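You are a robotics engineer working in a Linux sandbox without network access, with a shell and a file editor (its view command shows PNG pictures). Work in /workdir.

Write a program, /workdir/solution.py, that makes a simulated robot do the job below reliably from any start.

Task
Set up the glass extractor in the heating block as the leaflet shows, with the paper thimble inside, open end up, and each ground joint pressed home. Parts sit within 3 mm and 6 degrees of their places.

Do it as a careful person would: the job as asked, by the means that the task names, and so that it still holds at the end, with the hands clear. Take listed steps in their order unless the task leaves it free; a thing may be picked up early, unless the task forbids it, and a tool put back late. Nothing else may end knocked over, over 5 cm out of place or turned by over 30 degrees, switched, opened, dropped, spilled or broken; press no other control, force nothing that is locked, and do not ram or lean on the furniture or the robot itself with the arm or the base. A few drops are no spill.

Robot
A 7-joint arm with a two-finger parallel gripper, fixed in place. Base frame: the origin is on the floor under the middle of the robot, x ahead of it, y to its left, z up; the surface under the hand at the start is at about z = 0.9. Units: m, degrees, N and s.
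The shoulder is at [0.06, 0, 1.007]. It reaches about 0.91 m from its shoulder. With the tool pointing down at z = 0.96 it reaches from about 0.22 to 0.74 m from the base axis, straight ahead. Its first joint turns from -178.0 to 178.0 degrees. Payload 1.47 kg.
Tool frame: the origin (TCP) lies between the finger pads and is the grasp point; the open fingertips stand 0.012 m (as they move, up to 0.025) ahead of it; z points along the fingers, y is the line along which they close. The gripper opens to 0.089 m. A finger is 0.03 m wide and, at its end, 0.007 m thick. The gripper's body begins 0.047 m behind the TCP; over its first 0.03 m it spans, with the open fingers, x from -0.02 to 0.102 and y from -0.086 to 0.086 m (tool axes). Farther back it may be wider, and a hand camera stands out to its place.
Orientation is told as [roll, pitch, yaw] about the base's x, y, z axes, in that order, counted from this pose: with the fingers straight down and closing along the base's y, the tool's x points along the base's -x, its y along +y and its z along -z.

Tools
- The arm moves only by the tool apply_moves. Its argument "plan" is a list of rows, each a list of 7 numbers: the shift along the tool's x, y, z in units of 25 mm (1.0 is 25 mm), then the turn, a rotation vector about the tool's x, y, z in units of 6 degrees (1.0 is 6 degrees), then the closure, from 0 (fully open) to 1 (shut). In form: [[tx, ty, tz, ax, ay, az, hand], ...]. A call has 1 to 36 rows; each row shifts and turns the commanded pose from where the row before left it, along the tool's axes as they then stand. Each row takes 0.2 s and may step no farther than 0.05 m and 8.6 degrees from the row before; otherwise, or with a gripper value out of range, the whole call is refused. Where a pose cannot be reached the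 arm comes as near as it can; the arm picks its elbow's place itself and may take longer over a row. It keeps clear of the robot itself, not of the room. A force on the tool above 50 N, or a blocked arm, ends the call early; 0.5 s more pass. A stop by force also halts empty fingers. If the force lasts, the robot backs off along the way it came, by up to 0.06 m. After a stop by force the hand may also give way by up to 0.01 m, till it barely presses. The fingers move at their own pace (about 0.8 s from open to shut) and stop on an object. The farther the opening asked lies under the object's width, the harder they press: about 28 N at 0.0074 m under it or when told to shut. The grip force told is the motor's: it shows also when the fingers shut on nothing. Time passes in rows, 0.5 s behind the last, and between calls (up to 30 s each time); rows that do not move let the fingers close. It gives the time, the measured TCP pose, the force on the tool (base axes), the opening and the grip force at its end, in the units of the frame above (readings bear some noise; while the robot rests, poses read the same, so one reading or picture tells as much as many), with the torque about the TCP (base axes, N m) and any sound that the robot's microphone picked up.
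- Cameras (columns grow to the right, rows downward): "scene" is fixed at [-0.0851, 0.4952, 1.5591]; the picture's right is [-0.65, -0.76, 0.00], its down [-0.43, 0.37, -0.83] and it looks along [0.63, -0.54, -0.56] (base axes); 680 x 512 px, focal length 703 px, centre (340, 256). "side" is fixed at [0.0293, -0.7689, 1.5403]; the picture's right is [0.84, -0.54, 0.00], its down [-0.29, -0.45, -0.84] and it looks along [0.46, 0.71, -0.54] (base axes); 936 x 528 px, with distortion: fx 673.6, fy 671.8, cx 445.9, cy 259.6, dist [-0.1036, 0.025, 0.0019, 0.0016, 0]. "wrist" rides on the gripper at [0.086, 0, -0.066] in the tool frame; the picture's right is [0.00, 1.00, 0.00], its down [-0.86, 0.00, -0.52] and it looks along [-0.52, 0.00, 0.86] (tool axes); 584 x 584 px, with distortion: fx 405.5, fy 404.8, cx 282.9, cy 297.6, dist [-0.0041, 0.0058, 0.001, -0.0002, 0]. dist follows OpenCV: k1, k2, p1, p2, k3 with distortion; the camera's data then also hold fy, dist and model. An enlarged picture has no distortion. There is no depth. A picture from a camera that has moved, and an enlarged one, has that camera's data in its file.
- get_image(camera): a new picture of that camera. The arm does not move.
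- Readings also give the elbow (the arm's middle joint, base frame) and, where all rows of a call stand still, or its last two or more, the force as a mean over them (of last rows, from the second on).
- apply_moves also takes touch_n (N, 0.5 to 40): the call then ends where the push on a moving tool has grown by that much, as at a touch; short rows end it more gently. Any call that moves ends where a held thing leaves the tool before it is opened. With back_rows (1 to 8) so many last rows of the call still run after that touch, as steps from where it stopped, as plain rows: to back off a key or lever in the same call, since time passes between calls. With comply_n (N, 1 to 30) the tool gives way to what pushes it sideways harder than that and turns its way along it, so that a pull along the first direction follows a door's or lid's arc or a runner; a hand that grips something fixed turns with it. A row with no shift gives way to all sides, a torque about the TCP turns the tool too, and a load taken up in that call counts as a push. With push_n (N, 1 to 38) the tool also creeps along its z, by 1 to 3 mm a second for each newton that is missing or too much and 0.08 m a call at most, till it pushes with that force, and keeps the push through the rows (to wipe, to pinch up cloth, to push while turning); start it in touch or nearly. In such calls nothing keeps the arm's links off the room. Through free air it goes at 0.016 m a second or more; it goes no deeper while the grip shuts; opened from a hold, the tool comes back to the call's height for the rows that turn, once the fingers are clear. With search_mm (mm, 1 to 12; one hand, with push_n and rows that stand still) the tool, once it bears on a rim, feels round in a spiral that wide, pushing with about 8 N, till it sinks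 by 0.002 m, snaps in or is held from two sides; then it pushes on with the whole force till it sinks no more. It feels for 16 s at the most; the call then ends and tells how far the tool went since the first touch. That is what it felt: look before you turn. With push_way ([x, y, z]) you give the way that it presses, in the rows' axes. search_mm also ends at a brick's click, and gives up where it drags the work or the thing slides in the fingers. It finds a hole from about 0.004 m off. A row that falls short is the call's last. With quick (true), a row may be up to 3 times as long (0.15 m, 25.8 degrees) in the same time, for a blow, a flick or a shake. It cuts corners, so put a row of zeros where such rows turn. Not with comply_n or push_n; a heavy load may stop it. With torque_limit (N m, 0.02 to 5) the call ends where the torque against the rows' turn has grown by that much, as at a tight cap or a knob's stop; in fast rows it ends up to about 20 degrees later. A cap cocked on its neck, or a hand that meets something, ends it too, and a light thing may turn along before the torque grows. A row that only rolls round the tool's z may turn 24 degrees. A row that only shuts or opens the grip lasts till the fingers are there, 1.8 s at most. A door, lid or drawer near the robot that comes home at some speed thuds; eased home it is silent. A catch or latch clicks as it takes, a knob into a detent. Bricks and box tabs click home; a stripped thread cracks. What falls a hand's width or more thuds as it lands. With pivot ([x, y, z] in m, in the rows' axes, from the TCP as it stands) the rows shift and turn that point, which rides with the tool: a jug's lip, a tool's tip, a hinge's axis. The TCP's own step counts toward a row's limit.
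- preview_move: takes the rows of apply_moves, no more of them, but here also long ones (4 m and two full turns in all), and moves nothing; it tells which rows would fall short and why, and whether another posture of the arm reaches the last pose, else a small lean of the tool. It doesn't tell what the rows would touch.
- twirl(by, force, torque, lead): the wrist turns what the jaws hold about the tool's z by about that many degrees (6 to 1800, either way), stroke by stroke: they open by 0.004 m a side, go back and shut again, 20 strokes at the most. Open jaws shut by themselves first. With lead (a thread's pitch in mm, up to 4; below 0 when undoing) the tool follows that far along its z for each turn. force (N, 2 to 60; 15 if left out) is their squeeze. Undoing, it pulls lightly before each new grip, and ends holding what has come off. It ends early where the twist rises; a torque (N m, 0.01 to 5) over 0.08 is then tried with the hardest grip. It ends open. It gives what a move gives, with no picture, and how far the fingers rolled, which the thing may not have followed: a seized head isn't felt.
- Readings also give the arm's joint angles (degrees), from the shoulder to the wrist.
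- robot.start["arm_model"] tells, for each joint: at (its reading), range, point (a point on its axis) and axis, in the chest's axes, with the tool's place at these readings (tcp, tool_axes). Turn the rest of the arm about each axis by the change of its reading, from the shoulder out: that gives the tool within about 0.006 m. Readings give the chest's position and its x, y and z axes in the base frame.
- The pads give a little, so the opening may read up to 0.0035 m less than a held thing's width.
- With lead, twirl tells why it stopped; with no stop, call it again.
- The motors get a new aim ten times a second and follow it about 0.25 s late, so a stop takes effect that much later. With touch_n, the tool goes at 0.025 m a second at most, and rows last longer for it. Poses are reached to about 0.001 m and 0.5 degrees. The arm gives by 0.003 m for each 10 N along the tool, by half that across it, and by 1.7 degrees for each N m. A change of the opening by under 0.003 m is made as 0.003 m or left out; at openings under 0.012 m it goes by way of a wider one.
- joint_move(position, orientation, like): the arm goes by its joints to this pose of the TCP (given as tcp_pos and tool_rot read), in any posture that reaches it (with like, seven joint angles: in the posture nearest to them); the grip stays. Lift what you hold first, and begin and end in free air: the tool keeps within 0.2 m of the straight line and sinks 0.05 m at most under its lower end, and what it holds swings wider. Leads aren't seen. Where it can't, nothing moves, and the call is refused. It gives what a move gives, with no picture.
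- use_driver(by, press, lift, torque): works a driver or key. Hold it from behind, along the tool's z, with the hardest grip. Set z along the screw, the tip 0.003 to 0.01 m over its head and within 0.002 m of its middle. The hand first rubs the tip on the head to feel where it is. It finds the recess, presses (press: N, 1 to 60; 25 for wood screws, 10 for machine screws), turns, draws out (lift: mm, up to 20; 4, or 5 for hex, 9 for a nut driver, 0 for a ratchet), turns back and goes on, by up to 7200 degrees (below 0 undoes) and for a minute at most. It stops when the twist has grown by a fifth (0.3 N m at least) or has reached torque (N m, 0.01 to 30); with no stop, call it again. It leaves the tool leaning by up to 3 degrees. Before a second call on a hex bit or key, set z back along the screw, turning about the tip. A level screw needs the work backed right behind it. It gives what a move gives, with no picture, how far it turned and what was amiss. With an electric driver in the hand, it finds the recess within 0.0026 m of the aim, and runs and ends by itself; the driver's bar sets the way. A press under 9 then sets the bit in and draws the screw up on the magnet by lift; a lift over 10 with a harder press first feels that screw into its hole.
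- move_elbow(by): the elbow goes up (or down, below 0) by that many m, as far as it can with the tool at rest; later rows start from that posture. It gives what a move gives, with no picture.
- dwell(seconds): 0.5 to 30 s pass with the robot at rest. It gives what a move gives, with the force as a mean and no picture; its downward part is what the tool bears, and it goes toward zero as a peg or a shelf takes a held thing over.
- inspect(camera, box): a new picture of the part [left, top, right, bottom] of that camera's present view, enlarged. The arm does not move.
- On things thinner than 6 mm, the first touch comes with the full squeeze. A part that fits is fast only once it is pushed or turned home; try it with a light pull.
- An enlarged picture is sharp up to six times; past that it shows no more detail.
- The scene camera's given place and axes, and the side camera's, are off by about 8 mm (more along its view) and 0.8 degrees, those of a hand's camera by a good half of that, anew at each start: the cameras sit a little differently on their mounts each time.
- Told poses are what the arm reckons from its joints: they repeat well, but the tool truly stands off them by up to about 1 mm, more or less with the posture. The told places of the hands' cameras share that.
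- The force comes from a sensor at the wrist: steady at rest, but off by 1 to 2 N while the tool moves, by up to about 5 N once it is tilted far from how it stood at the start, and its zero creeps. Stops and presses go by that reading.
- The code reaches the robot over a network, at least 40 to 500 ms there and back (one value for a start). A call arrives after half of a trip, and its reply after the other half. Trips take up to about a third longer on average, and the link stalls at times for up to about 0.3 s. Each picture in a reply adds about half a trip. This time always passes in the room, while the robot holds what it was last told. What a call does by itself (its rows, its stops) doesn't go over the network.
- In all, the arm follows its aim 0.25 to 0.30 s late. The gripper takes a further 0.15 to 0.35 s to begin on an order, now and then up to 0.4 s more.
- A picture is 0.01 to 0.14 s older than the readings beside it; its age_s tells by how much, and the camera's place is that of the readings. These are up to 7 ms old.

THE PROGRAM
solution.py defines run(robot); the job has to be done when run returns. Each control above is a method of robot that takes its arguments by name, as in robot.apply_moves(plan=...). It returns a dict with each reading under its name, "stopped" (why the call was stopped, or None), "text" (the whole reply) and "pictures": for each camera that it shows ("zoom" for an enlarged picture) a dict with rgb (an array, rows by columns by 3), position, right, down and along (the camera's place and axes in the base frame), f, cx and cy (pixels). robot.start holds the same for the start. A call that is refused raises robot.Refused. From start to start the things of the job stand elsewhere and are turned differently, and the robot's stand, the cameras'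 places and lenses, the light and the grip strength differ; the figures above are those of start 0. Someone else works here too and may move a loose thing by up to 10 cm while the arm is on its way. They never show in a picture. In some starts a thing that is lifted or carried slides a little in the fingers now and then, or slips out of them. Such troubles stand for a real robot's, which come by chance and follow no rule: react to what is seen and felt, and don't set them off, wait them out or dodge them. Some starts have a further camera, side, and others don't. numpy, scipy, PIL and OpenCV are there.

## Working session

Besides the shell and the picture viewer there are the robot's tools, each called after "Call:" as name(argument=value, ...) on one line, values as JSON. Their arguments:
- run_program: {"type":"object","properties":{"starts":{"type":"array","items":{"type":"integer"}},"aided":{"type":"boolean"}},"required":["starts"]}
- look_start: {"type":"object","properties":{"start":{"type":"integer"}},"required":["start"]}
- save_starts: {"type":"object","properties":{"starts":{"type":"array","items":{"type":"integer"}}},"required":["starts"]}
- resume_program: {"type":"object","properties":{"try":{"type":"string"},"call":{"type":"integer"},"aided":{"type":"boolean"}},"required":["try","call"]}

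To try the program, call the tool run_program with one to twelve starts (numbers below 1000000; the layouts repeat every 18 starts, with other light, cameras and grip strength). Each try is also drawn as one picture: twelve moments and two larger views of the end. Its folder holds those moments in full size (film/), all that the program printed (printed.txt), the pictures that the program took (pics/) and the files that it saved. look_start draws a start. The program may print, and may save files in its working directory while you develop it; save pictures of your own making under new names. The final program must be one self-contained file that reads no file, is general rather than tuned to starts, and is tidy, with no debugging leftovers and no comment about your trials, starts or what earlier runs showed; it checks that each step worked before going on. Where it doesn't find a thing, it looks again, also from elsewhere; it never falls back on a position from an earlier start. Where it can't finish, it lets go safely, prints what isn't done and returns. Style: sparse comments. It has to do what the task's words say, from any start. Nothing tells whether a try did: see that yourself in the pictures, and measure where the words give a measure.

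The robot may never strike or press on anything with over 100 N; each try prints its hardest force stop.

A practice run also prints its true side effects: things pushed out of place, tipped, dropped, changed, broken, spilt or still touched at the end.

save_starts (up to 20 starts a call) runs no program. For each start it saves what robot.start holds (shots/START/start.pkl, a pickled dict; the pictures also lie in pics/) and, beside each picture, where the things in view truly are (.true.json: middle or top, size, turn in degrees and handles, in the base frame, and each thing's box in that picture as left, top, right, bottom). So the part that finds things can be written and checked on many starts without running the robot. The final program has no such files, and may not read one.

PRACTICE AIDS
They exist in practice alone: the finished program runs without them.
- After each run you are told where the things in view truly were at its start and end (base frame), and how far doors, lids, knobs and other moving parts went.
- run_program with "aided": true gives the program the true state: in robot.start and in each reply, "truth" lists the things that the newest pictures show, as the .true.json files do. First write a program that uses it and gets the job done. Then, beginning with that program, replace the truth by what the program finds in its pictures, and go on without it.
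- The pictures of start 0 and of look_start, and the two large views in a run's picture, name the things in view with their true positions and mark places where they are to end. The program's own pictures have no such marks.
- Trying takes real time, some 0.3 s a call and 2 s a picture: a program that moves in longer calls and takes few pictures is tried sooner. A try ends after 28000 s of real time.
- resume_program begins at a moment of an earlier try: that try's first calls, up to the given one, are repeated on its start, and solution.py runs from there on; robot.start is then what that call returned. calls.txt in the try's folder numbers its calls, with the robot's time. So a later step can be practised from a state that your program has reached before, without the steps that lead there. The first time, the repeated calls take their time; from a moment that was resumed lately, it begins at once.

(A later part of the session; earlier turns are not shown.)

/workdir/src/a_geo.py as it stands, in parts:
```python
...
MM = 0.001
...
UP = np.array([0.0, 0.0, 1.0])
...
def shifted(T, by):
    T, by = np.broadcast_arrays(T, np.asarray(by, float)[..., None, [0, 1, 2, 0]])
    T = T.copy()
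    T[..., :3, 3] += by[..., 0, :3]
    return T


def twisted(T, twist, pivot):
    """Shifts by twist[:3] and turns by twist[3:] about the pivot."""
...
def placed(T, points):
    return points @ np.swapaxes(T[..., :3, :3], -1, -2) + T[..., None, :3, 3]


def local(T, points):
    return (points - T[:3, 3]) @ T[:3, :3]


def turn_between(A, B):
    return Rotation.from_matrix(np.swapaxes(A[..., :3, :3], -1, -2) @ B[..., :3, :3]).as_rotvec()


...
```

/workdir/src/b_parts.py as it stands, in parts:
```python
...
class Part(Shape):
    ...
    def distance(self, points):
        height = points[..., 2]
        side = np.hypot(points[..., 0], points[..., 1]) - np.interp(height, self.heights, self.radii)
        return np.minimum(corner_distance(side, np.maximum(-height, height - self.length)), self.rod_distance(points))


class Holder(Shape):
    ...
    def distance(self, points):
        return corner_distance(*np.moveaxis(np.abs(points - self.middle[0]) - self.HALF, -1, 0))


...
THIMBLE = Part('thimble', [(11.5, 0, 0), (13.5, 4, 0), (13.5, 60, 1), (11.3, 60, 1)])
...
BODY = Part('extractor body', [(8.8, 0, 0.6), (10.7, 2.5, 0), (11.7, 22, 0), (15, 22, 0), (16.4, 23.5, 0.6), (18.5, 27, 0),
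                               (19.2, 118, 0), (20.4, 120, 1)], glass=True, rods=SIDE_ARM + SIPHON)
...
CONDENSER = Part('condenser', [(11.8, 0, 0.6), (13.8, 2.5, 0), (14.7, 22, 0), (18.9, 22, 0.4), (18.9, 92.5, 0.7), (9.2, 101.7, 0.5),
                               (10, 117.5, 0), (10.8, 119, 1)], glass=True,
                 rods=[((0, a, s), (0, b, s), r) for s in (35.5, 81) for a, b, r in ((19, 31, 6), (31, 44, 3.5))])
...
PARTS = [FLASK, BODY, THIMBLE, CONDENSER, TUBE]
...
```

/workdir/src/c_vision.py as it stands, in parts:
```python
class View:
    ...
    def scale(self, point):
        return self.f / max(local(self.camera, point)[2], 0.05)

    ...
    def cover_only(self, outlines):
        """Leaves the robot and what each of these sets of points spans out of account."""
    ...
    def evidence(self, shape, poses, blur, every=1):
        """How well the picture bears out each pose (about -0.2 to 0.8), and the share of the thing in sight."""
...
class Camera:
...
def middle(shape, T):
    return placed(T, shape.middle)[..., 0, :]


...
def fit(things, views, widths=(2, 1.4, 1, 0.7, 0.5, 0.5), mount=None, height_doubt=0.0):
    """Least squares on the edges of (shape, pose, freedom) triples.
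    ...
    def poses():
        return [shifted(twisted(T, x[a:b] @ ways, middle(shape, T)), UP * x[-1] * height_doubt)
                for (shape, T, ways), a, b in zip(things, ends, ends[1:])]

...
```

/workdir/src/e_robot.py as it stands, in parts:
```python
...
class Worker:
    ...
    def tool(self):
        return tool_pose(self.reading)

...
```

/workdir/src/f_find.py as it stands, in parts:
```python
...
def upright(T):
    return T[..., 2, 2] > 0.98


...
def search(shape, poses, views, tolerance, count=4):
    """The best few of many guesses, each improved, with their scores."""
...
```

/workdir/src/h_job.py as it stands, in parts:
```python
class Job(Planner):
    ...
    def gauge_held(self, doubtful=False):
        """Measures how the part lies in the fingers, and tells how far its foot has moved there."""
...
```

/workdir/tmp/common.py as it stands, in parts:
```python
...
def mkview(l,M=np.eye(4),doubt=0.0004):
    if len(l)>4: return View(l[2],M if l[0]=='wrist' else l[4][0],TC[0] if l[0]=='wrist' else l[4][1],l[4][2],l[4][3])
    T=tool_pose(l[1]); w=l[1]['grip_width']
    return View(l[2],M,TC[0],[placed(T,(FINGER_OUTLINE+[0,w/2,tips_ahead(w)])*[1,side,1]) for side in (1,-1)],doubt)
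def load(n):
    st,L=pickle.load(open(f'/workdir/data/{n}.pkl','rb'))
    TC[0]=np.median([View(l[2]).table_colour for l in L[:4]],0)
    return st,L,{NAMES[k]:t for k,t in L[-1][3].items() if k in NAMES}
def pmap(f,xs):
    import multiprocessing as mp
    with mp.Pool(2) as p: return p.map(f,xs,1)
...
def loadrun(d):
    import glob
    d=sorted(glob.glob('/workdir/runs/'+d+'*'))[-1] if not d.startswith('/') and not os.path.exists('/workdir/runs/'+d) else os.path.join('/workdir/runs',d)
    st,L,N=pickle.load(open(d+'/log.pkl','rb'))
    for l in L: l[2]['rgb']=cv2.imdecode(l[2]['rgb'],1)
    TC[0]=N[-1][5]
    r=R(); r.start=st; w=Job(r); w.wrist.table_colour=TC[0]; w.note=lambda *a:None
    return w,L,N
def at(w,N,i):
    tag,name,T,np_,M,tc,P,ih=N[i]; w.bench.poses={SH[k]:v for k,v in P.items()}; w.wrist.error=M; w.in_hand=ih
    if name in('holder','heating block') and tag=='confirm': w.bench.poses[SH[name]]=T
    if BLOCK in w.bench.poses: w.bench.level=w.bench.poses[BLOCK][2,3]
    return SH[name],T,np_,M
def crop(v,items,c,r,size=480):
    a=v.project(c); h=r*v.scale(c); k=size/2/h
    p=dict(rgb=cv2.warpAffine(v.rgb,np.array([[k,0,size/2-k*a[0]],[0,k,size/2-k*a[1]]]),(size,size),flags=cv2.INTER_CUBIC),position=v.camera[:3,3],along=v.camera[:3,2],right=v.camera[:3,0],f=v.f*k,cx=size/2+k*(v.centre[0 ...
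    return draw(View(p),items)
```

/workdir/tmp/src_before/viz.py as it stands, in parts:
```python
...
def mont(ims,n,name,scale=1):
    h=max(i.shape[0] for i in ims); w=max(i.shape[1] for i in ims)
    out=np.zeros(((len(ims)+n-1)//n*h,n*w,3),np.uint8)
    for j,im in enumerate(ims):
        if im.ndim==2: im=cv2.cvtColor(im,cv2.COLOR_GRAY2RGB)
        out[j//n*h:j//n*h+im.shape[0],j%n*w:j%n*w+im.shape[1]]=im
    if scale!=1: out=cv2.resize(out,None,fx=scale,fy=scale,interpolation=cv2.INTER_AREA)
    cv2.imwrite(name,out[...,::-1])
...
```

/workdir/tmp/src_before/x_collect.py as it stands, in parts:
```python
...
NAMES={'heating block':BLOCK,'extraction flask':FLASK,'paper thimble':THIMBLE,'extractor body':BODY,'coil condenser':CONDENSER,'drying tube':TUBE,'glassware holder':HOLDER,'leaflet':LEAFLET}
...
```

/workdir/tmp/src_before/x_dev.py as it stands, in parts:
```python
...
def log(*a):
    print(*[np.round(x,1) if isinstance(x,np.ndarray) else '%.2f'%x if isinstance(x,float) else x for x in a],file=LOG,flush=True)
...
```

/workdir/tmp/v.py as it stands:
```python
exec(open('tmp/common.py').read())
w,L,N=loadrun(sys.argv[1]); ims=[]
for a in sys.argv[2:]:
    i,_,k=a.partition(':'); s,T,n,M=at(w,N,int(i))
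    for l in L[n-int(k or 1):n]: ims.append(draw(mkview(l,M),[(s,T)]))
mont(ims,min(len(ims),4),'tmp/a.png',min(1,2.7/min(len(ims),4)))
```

```bash
cd /workdir && sed 's/  */ /g; s/\[ /[/g' runs/025_start27/log.txt | awk '/^4[3-9] |^5[0-9] /' | cut -c1-200; python3 tmp/v.py 025_start27 45:3 47:3 49:3; sed 's/  */ /g; s/\[ /[/g' runs/025_start20/log.txt | awk '/^6[6-9] |^7[0-9] |#3/' | cut -c1-200
```

```text
43 t357 p82 confirm condenser e[1. -0.1 -0.1] dyaw -0.5 tilt 89.8/90 0.76
44 t357 p82 move condenser a60^ s68 w38 c3.9 to [0.629 -0.137 0.915]
45 t370 p83 hover condenser e[1. -0.1 -0.1] dyaw -0.5 tilt 89.8/90 0.76
46 t377 p86 held condenser e[0.4 1. 0.8] dyaw -0.8 tilt 89.9/90 0.56 0.59 [0.4 -0.2 -0.3] [1.6 -0.5 -0.1] [-0.1 -0.2 0. ]
47 t390 p89 held condenser e[-0.1 2.2 1.6] dyaw -1.5 tilt 0.4/1 0.68 0.65 [-0.5 0.3 0.4] [-0.1 0. 1.2] [0.2 0.3 -0. ]
48 t395 p89 lower condenser 22.19 [0. 0. 0.]
49 t397 p92 held condenser e[0.3 1.8 1.4] dyaw -1.4 tilt 0.4/1 0.67 0.66 [-0. 0.1 -0.2] [1.8 -2. -0.2] [0.1 0. -0. ]
50 t402 p92 lower condenser 22.60 [0. 0. 0.]
51 t405 p92 lower condenser 20.30 [2. 0. 0.]
52 t410 p92 lower condenser 0.70 [0.6 1.9 0. ]
53 t430 p96 confirm condenser e[0.2 0.7 1.1] dyaw -0.3 tilt 0.0/0 0.83
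54 t430 p96 move condenser a15^ s131 w22 c2.0 to [0.586 0.08 1.076]
55 t440 p97 hover condenser e[0.2 0.7 1.1] dyaw -0.3 tilt 0.0/0 0.51
56 t452 p100 held condenser e[0.4 0.4 0.9] dyaw -0.3 tilt 0.4/1 0.75 0.86 [-0.3 0. 0.6] [1.6 -4.4 13.5] [-0.1 0.1 -0. ]
57 t458 p100 lower condenser 1.85 [0. 0. 0.]
58 t477 p104 confirm condenser e[0.3 0.3 -0.9] dyaw -0.8 tilt 0.0/0 0.88
59 t477 p104 move condenser a15^ s131 w22 c1.7 to [0.586 0.08 1.076]
 #311 z 1.0415 F [0.4, -0.2, 0.1] M [0.02, 0.08, 0.0] w 0.0211 27.90
 #338 z 1.2034 F [0.2, 0.1, 0.1] M [0.0, 0.01, -0.01] w 0.0211 28.10
 #340 push_n=22 z 1.2015 F [0.2, -0.4, 19.6] M [-0.05, 0.06, 0.06] w 0.0211 27.70 heard: snap
66 t619 p139 move tube a0v s52 w26 c1.5 to [0.468 -0.039 1.179]
67 t628 p140 hover tube e[0.3 0.2 0.8] tilt 0.0/0 0.39
 #366 z 0.9742 F [0.6, -0.2, 0.3] M [0.02, 0.09, -0.01] w 0.0257 27.90
68 t641 p143 held tube e[-0.3 1.4 3.3] tilt 0.4/0 0.23 0.49 [0.4 0.3 -0.4] [-0.3 0.3 -4.3] [0.3 -0.4 -0. ]
69 t648 p143 lower tube 4.89 [0. 0. 0.]
 #377 push_n=22 z 1.2361 F [-0.5, -0.4, 21.3] M [0.02, 0.2, 0.0] w 0.0257 28.40 heard: snap
70 t665 p145 confirm tube e[0.1 1.4 -0.2] tilt 0.0/0 0.61
```

View /workdir/tmp/a.png

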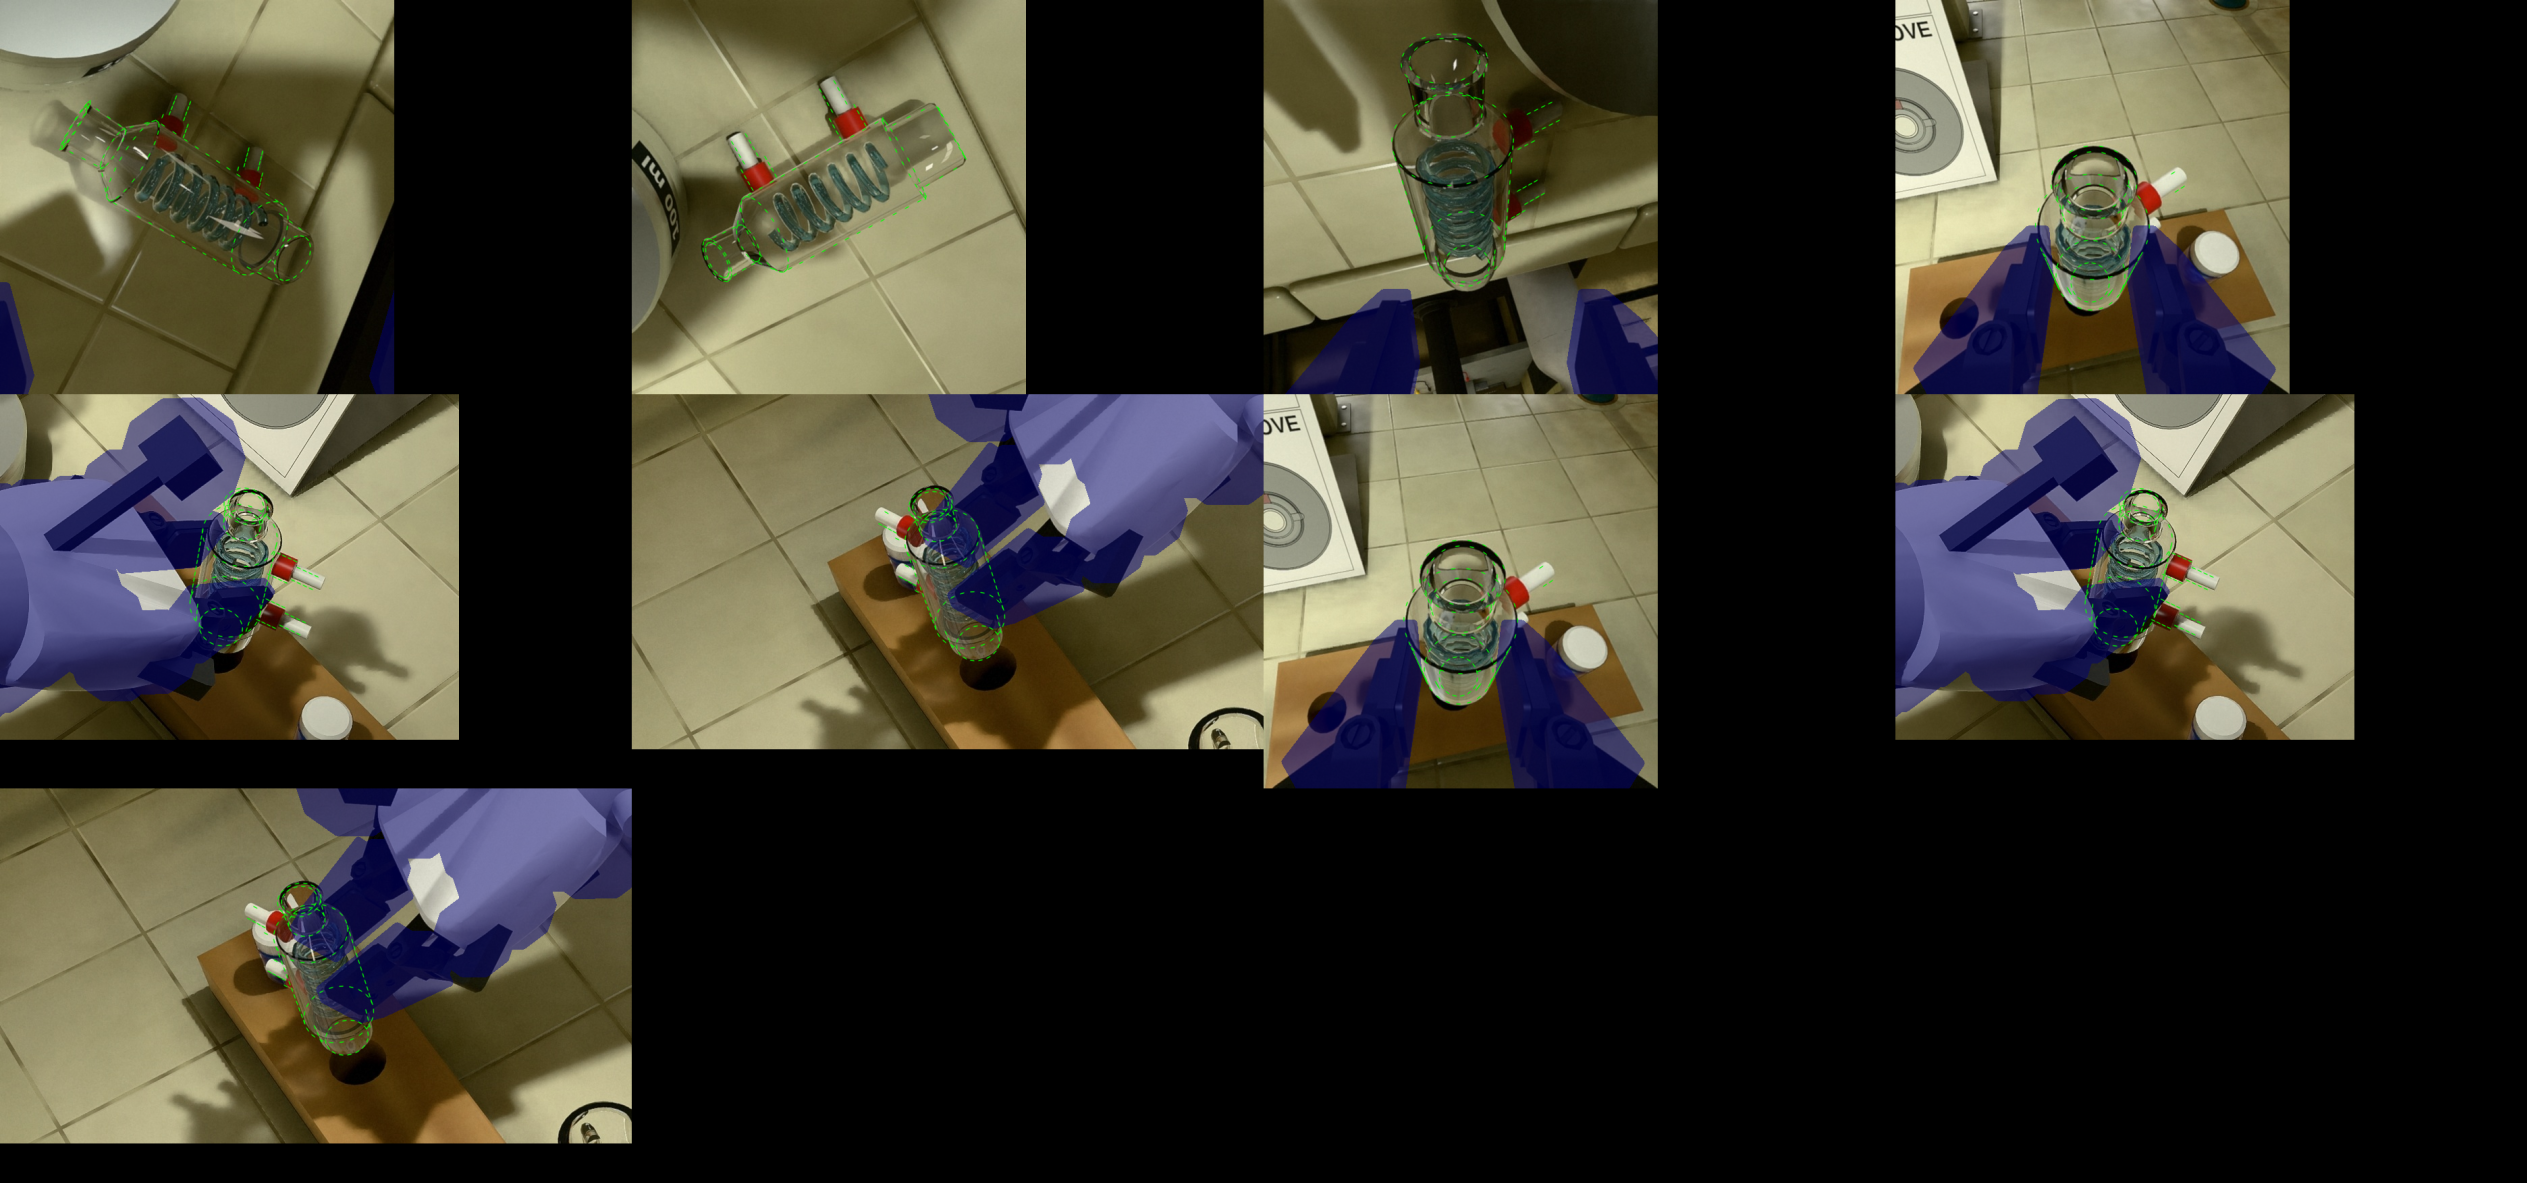

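```bash
cd /workdir && cat > tmp/t54.py <<'E'
import glob,re,sys,numpy as np,collections
D=collections.defaultdict(list)
for f in [f for f in sorted(glob.glob('/workdir/runs/*/log.txt')) if f.split('/')[3][:3]>=sys.argv[1]]:
    for l in open(f):
        p=l.split()
        if len(p)>5 and p[3]=='held':
            v=[np.array([float(x) for x in b.split()]) for b in re.findall(r'\[(.*?)\]',l)]; s=re.search(r'/\d+ (\S+) (\S+) \[',l)
            if len(v)<4: continue
            D[p[4]].append((float(s[2])-float(s[1]),float(s[1]),float(s[2]),np.linalg.norm(v[2]-v[1]),np.linalg.norm(v[0]),f.split('/')[3],p[0]))
for k,v in D.items():
    print(k,len(v),'same',np.percentile([x[1] for x in v],[0,10,50]).round(2))
    print('  ',' | '.join('%.2f>%.2f d%.0f e%.0f %s:%s'%(x[1],x[2],x[3],x[4],x[5][1:].replace('_start','s'),x[6]) for x in sorted(v,key=lambda x:-x[0]) if x[3]>2.5 and x[0]>0.04))
E
python3 tmp/t54.py 024
```

```text
flask 14 same [0.34 0.36 0.42]
   
body 50 same [0.34 0.42 0.56]
   0.34>0.39 d6 e2 25s21:29
thimble 14 same [0.35 0.43 0.55]
   0.46>0.56 d3 e1 25s23:36
condenser 47 same [0.32 0.38 0.61]
   0.44>0.71 d7 e2 25s22:45 | 0.34>0.52 d30 e3 24s6:68 | 0.41>0.58 d23 e2 25s24:51 | 0.52>0.63 d9 e2 24s15:81 | 0.75>0.86 d14 e1 25s27:56 | 0.78>0.88 d3 e1 24s16:74 | 0.57>0.66 d3 e1 25s25:49 | 0.41>0.49 d9 e4 24s12:44 | 0.41>0.47 d7 e1 25s19:44
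tube 14 same [-0.09  0.06  0.25]
   -0.09>0.35 d21 e0 25s25:58 | 0.23>0.49 d4 e4 25s20:68 | 0.06>0.27 d3 e1 25s22:60 | 0.29>0.44 d14 e1 25s24:66 | 0.27>0.40 d15 e1 24s16:83 | 0.22>0.33 d3 e1 24s6:83 | 0.07>0.12 d17 e2 25s27:65
```

```bash
cd /workdir && python3 tmp/v.py 025_start25 58:2; cp tmp/a.png tmp/b.png; python3 tmp/v.py 025_start27 65:3; python3 - <<'E'
import cv2,numpy as np
a=cv2.imread('/workdir/tmp/a.png');b=cv2.imread('/workdir/tmp/b.png')
H=380
r=lambda x:cv2.resize(x,(int(x.shape[1]*H/x.shape[0]),H),interpolation=cv2.INTER_AREA)
a,b=r(a),r(b); W=max(a.shape[1],b.shape[1]); p=lambda x:np.pad(x,((0,0),(0,W-x.shape[1]),(0,0)))
cv2.imwrite('/workdir/tmp/a.png',np.vstack([p(b),p(a)]))
E
grep -h "held tube" runs/02[45]*/log.txt | sed 's/  */ /g; s/\[ /[/g' | cut -c1-130
```

```text
61 t558 p122 held tube e[1. 0.2 -0.7] tilt 0.3/0 0.41 0.45 [0.2 0.1 -0. ] [0.8 -0.8 0.3] [0.1 -0.1 -0. ]
59 t505 p108 held tube e[0.7 0.9 0.7] tilt 0.6/0 0.21 0.22 [0.3 0.2 0.5] [0.5 -0.2 0.6] [0.2 -0.4 0. ]
95 t786 p201 held tube e[0.1 -1.3 -0.5] tilt 0.3/0 0.68 0.70 [-0. 0.2 0.6] [-0.6 0.4 1.2] [0.2 0. -0. ]
83 t847 p161 held tube e[0.3 1. -0.3] tilt 0.4/1 0.27 0.40 [0.1 0.1 -0.3] [8. 10.8 6. ] [0.1 -0.1 -0. ]
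76 t616 p159 held tube e[0.6 -0.5 0.4] tilt 0.3/0 0.38 0.38 [-0. -0.4 0.3] [-0.4 0.1 1.1] [-0.2 0. -0. ]
83 t707 p167 held tube e[0.4 0.6 0.4] tilt 0.3/0 0.22 0.33 [0.2 -0. 0.1] [2. 0.5 -1.8] [-0.1 -0.3 -0. ]
58 t458 p107 held tube e[-1. -0.4 -0.1] tilt 0.1/0 0.50 0.49 [0. -0. 0.2] [0.5 -0.6 0.3] [-0. 0. 0.]
68 t641 p143 held tube e[-0.3 1.4 3.3] tilt 0.4/0 0.23 0.49 [0.4 0.3 -0.4] [-0.3 0.3 -4.3] [0.3 -0.4 -0. ]
68 t635 p138 held tube e[0.4 0.1 0.4] tilt 0.5/0 0.20 0.20 [-0.2 0.1 -0.1] [-0.6 0. -0.2] [0.1 0.1 0. ]
60 t474 p113 held tube e[-0.1 -0.1 1. ] tilt 0.5/1 0.06 0.27 [0.1 0.1 -0. ] [-1.6 -0.5 2.1] [0.1 -0. 0. ]
58 t504 p107 held tube e[0.2 -0.4 -0.4] tilt 0.6/0 0.31 0.28 [0.5 0.5 -0.3] [1.4 1.5 -0.7] [0.4 -0.4 0. ]
66 t720 p134 held tube e[-0.3 -0.1 -0.4] tilt 0.4/0 0.29 0.44 [-0.1 0.2 0.2] [3.9 -7.5 -11.3] [0.2 0.1 -0. ]
58 t482 p107 held tube e[-0.2 0. -0.2] tilt 0.4/0 -0.09 0.35 [-0. 0. 0.4] [7.3 -4.6 19.8] [-0. -0.1 -0. ]
65 t552 p115 held tube e[0.7 0.9 1.4] tilt 0.7/1 0.07 0.12 [-0.8 0.5 0.4] [13.9 -7.3 -3.4] [0.4 0.7 0. ]
```

View /workdir/tmp/a.png

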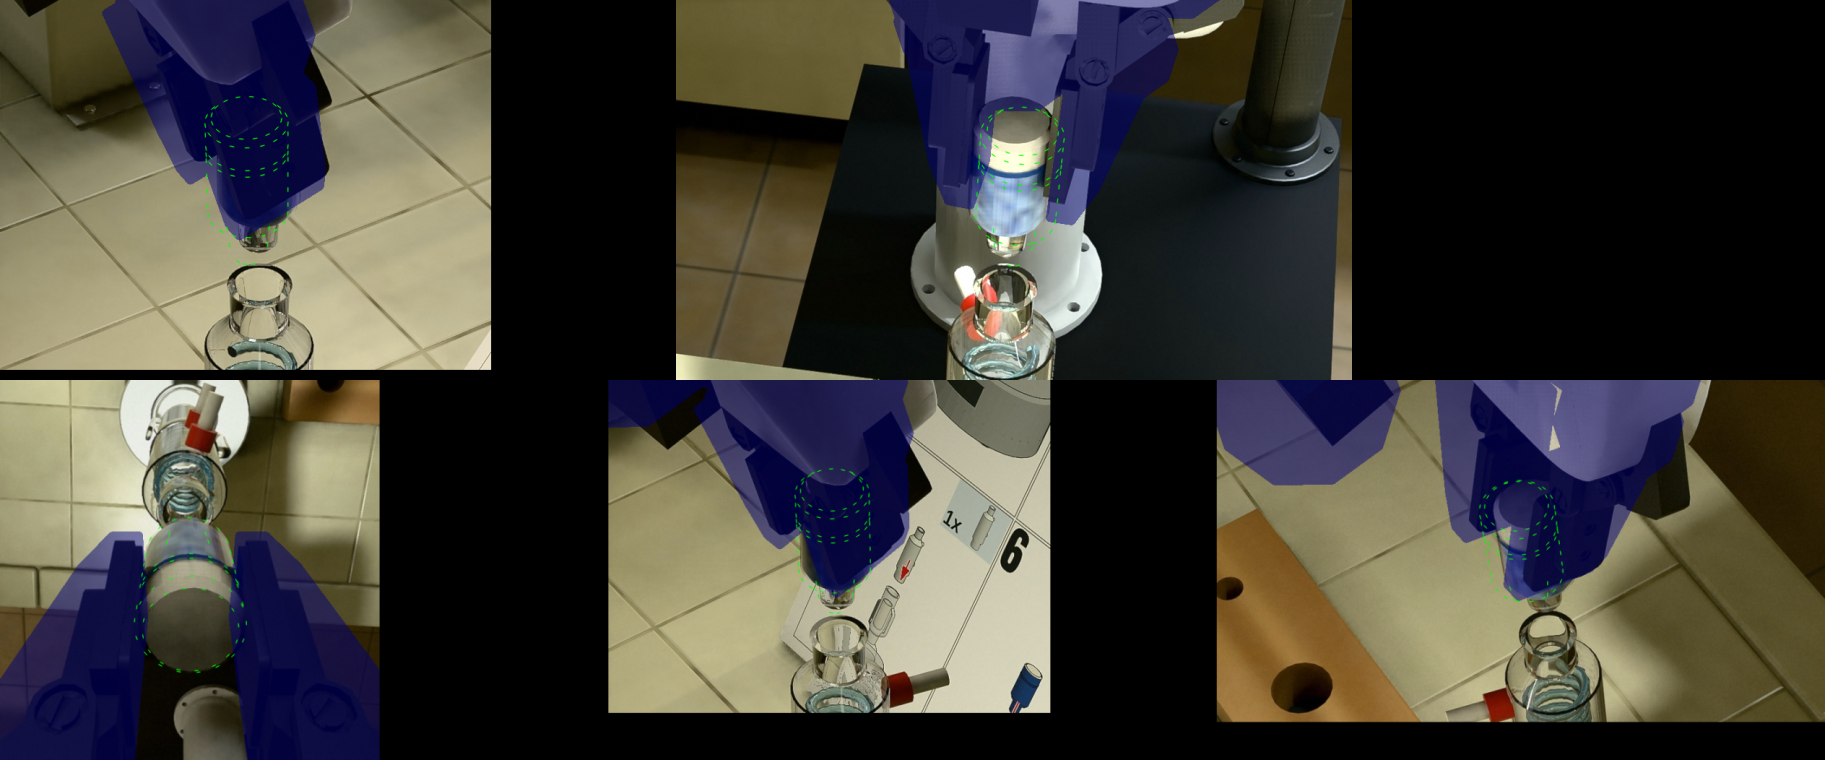

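```bash
cd /workdir && cat > tmp/t55.py <<'E'
exec(open('tmp/common.py').read())
import glob
def one(run):
    w,L,N=loadrun(os.path.dirname(run)); out=[]
    for i,x in enumerate(N):
        if x[0]!='held' or not upright(x[2]): continue
        s,T,n,M=at(w,N,i); k=1
        while L[n-k][0]!='wrist': k+=1
        w.reading=L[n-1][1]; tool=w.tool; T0=tool@w.in_hand
        t=L[n-1][3][[k for k,v in NAMES.items() if v is s][0]]
        res=[]
        for mode in (0,1):
            V=[mkview(l,M) for l in L[n-k:n]]; sh=[]
            if mode:
                near=[(p,P,np.zeros((0,6))) for p,P in w.bench.poses.items() if p.distance(local(P,T[None,:3,3]))[0]<0.035 and p is not THIMBLE]
                if not near: break
                for v in V[1:]: v.doubt=0.003
                for v in V: v.cover_only([placed(T,s.skin)])
                A=fit(near,V[1:],(3,2,1.4,1,0.7,0.5)).views
                for v,a in zip(V[1:],A): sh.append(np.linalg.norm((a.camera-v.camera)[:3,3])*1000); v.camera=a.camera; v.doubt=0.0007
                for v in V: v.cover_only([])
            got=[]; w.note=lambda *a:got.append(a); w.views_of=lambda *a:V; w.held=s; w.in_hand=np.linalg.inv(tool)@T
            w.gauge_held(); g=got[0]; res+=[g[3],g[4]-g[3],np.linalg.norm(g[6]-g[5])]
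        else: out.append((s.name+(' hi' if T[2,3]>0.99 else ' lo'),res+[max(sh+[0])],os.path.basename(os.path.dirname(run)),i))
    return out
A=sum(pmap(one,sorted(glob.glob('/workdir/runs/02[45]*/log.pkl'))),[])
for key in sorted({a[0] for a in A}):
    v=np.array([a[1] for a in A if a[0]==key]); print(key.ljust(18),len(v),'same',np.percentile(v[:,0],[0,10,50]),np.percentile(v[:,3],[0,10,50]),'gain',np.sort(v[:,1]*(v[:,2]>2.5))[-3:],np.sort(v[:,4]*(v[:,5]>2.5))[-3:],'shift',np.percentile(v[:,6],[50,100]))
E
time python3 tmp/t55.py
```

```text
condenser hi       14 same [0.44 0.57 0.77] [0.45 0.63 0.84] gain [0.05 0.1  0.14] [0.02 0.12 0.18] shift [1.19 4.29]
condenser lo       16 same [0.39 0.42 0.62] [0.39 0.42 0.61] gain [0.05 0.07 0.11] [0.05 0.09 0.14] shift [0.46 2.24]
drying tube hi     14 same [-0.07  0.05  0.23] [0.11 0.15 0.27] gain [0.23 0.23 0.42] [0.21 0.23 0.25] shift [2.08 5.37]
extractor body hi  14 same [0.52 0.54 0.63] [0.54 0.57 0.63] gain [0. 0. 0.] [0. 0. 0.] shift [0.66 3.02]
extractor body lo  16 same [0.42 0.49 0.54] [0.42 0.49 0.54] gain [-0. -0.  0.] [-0. -0. -0.] shift [0.41 1.96]
flask lo           14 same [0.34 0.37 0.42] [0.35 0.39 0.42] gain [ 0.  0. -0.] [-0. -0.  0.] shift [1.37 2.82]
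thimble hi         14 same [0.42 0.47 0.51] [0.46 0.48 0.55] gain [ 0.  0. -0.] [ 0.  0. -0.] shift [1.05 4.49]
real	1m41.535s
user	3m8.743s
sys	0m8.914s
```

```bash
cd /workdir && cat > tmp/t56.py <<'E'
exec(open('tmp/common.py').read())
ims=[]
for a in sys.argv[1:]:
    run,i=a.split(':'); w,L,N=loadrun(run); s,T,n,M=at(w,N,int(i)); k=1
    while L[n-k][0]!='wrist': k+=1
    w.reading=L[n-1][1]; V=[mkview(l,M) for l in L[n-k:n]]
    got=[]; w.note=lambda *a:got.append(a); w.views_of=lambda *a:V; w.held=s; w.in_hand=np.linalg.inv(w.tool)@T
    _fit=fit; F=[]
    def fit(*a,**k): F.append(_fit(*a,**k)); return F[-1]
    w.gauge_held(); fit=_fit
    for f in F:
        print(round(f.scores[0],2),local(T,f.poses[0][:3,3])*1000,np.degrees(turn_between(T,f.poses[0])),[np.array(v.evidence(s,f.poses[0][None],0.5*MM*v.scale(middle(s,T)))).ravel() for v in f.views])
        ims+=[crop(v,[(s,f.poses[0])],middle(s,T),0.07,400) for v in f.views]+[np.zeros((400,400,3),np.uint8)]*(3-k)
mont(ims,3,'tmp/a.png',1)
E
python3 tmp/t56.py 025_start27:56 024_start15:81
```

```text
0.77 [-0.2   0.04  0.37] [-0.07  0.09 -0.  ] [array([0.44, 0.75]), array([0.63, 0.53]), array([0.33, 0.51])]
0.85 [ 2.89 -1.27  5.04] [-0.67 -1.27 -0.01] [array([0.48, 0.66]), array([0.57, 0.5 ]), array([0.39, 0.48])]
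0.53 [-0.09  0.06  0.11] [0.08 0.13 0.  ] [array([0.54, 0.74]), array([0., 0.]), array([-0.01,  0.01])]
0.64 [-10.08   4.77   2.77] [2.13 5.31 0.02] [array([0.54, 0.74]), array([0., 0.]), array([0.1 , 0.02])]
```

View /workdir/tmp/a.png

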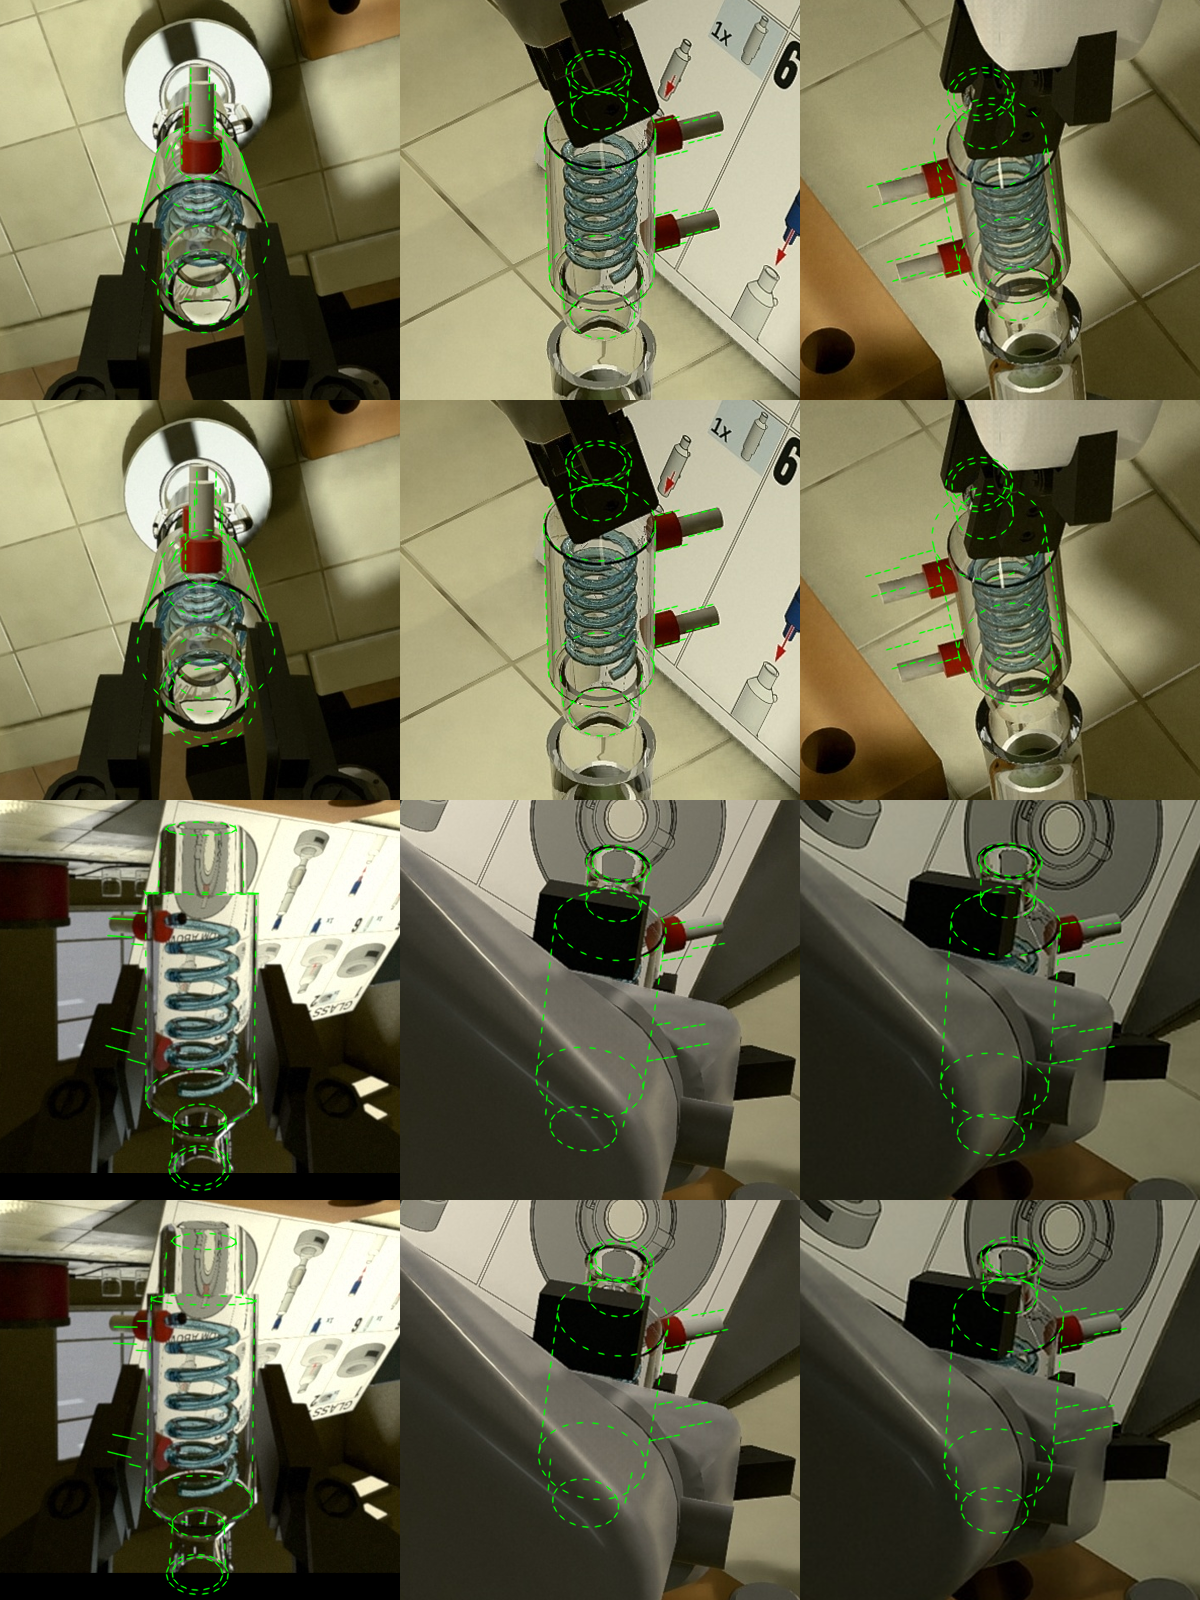

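```bash
cd /workdir && cat > tmp/t57.py <<'E'
exec(open('tmp/common.py').read())
import glob
def cen(s,T): return placed(T,np.array([{BODY:[0.004,0,0.06],CONDENSER:[0,0.0125,0.0595]}.get(s,s.middle[0])]))[0]
PL={}
for s in PARTS: PL[s]=copy.copy(s); PL[s].spots=[]
def one(run):
    global fit
    w,L,N=loadrun(os.path.dirname(run)); out=[]; rng=np.random.default_rng(1)
    for i,x in enumerate(N):
        if x[0]!='held' or not upright(x[2]): continue
        s,T,n,M=at(w,N,i); k=1
        while L[n-k][0]!='wrist': k+=1
        w.reading=L[n-1][1]; tool=w.tool
        t=L[n-1][3][[k for k,v in NAMES.items() if v is s][0]]
        if np.linalg.norm(cen(s,T)-t['centre'])>0.0025: continue
        V=[mkview(l,M) for l in L[n-k:n]]
        if ALIGN:
            near=[(p,P,np.zeros((0,6))) for p,P in w.bench.poses.items() if p.distance(local(P,T[None,:3,3]))[0]<0.035 and p is not THIMBLE]
            if near:
                for v in V[1:]: v.doubt=0.003; v.cover_only([placed(T,s.skin)])
                for v,a in zip(V[1:],fit(near,V[1:],(3,2,1.4,1,0.7,0.5)).views): v.camera=a.camera; v.doubt=0.0007; v.cover_only([])
        jaws=tool[:3,1]
        for kind in ('none','slide','pivot'):
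            P=T if kind=='none' else shifted(T,UP*rng.uniform(4,9)*MM) if kind=='slide' else twisted(T,np.r_[0,0,0,jaws*np.radians(rng.uniform(5,14))*rng.choice([-1,1])],tool[:3,3])
            w.views_of=lambda *a:V; w.held=s; w.in_hand=np.linalg.inv(tool)@P
            _fit=fit; F=[]
            def fit(*a,**k): F.append(_fit(*a,**k)); return F[-1]
            w.gauge_held(); fit=_fit
            ev=np.array([[v.evidence(PL[s],f.poses[0][None],0.5*MM*v.scale(middle(s,T)))[0][0] for v in f.views]+[0]*(3-k) for f in F])
            err=[np.linalg.norm((f.poses[0]-T)[:3,3])*1000 for f in F]
            out.append((s.name,kind,err,[f.scores[0] for f in F],ev,os.path.basename(os.path.dirname(run)),i))
    return out
ALIGN=int(sys.argv[1])
A=sum(pmap(one,sorted(glob.glob('/workdir/runs/02[45]*/log.pkl'))),[])
pickle.dump(A,open('tmp/t57_%s.pkl'%sys.argv[2],'wb'))
E
cat > tmp/r57.py <<'E'
import pickle,sys,numpy as np
np.set_printoptions(precision=2,suppress=True,linewidth=200)
for tag in sys.argv[1:]:
  A=pickle.load(open('/workdir/tmp/t57_%s.pkl'%tag,'rb')); print('==',tag)
  for name in sorted({a[0] for a in A}):
    B=[a for a in A if a[0]==name]
    bad=[a for a in B if a[2][1]>3 and a[2][1]>a[2][0]+1]; good=[a for a in B if a[2][0]>3 and a[2][1]<2.5]; need=[a for a in B if a[2][0]>3]
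    print(name,'n',len(B),'bad',len(bad),'good',len(good),'of',len(need))
    for lab,g in (('now',lambda a:a[3][1]-a[3][0]),('edge',lambda a:(a[4][1]-a[4][0]).sum()),('wrist',lambda a:(a[4][1]-a[4][0])[0])):
        print('   ',lab.ljust(6),'bad',np.sort([g(a) for a in bad])[-4:],'good',np.percentile([g(a) for a in good],[0,10,25,50]))
E
time timeout 280 python3 tmp/t57.py 0 a; time timeout 280 python3 tmp/t57.py 1 b; python3 tmp/r57.py a b
```

```text
== a
condenser n 78 bad 7 good 36 of 52
    now    bad [0.1  0.1  0.11 0.17] good [-0.01  0.19  0.25  0.32]
    edge   bad [-0.04 -0.03  0.01  0.05] good [0.19 0.29 0.39 0.51]
    wrist  bad [-0.04 -0.04 -0.03  0.05] good [0.05 0.1  0.13 0.18]
drying tube n 39 bad 17 good 13 of 26
    now    bad [0.41 0.43 0.47 0.48] good [-0.    0.03  0.09  0.14]
    edge   bad [-0.02  0.01  0.06  0.09] good [0.04 0.06 0.14 0.21]
    wrist  bad [0.02 0.07 0.08 0.09] good [-0.02  0.04  0.06  0.13]
extractor body n 90 bad 0 good 60 of 60
    now    bad [] good [0.11 0.2  0.22 0.27]
    edge   bad [] good [0.2  0.32 0.38 0.5 ]
    wrist  bad [] good [-0.02  0.07  0.16  0.21]
flask n 42 bad 0 good 28 of 28
    now    bad [] good [0.15 0.29 0.33 0.37]
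    edge   bad [] good [0.29 0.46 0.52 0.65]
    wrist  bad [] good [0.16 0.23 0.26 0.3 ]
thimble n 42 bad 1 good 26 of 28
    now    bad [0.09] good [0.05 0.11 0.16 0.29]
    edge   bad [-0.15] good [-0.03  0.16  0.21  0.3 ]
    wrist  bad [-0.09] good [-0.04  0.03  0.05  0.14]
== b
condenser n 78 bad 7 good 38 of 52
    now    bad [0.13 0.15 0.16 0.24] good [0.04 0.18 0.24 0.31]
    edge   bad [-0.08 -0.07 -0.02  0.22] good [0.2 0.3 0.4 0.5]
    wrist  bad [-0.05 -0.02 -0.01  0.25] good [0.08 0.1  0.13 0.18]
drying tube n 39 bad 15 good 12 of 26
    now    bad [0.36 0.36 0.36 0.5 ] good [0.1  0.1  0.15 0.19]
    edge   bad [-0.02  0.    0.04  0.06] good [0.09 0.11 0.12 0.18]
    wrist  bad [0.   0.07 0.08 0.09] good [0.01 0.04 0.06 0.1 ]
extractor body n 90 bad 0 good 60 of 60
    now    bad [] good [0.13 0.19 0.22 0.28]
    edge   bad [] good [0.23 0.33 0.38 0.51]
    wrist  bad [] good [-0.02  0.06  0.15  0.21]
flask n 42 bad 0 good 28 of 28
    now    bad [] good [0.26 0.3  0.32 0.38]
    edge   bad [] good [0.45 0.48 0.54 0.64]
    wrist  bad [] good [0.18 0.22 0.26 0.29]
thimble n 42 bad 0 good 27 of 28
    now    bad [] good [0.08 0.17 0.21 0.33]
    edge   bad [] good [-0.02  0.21  0.3   0.37]
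    wrist  bad [] good [-0.03  0.05  0.07  0.18]
real	2m10.464s
user	4m0.078s
sys	0m12.284s

real	2m7.996s
user	3m55.655s
sys	0m9.620s
```

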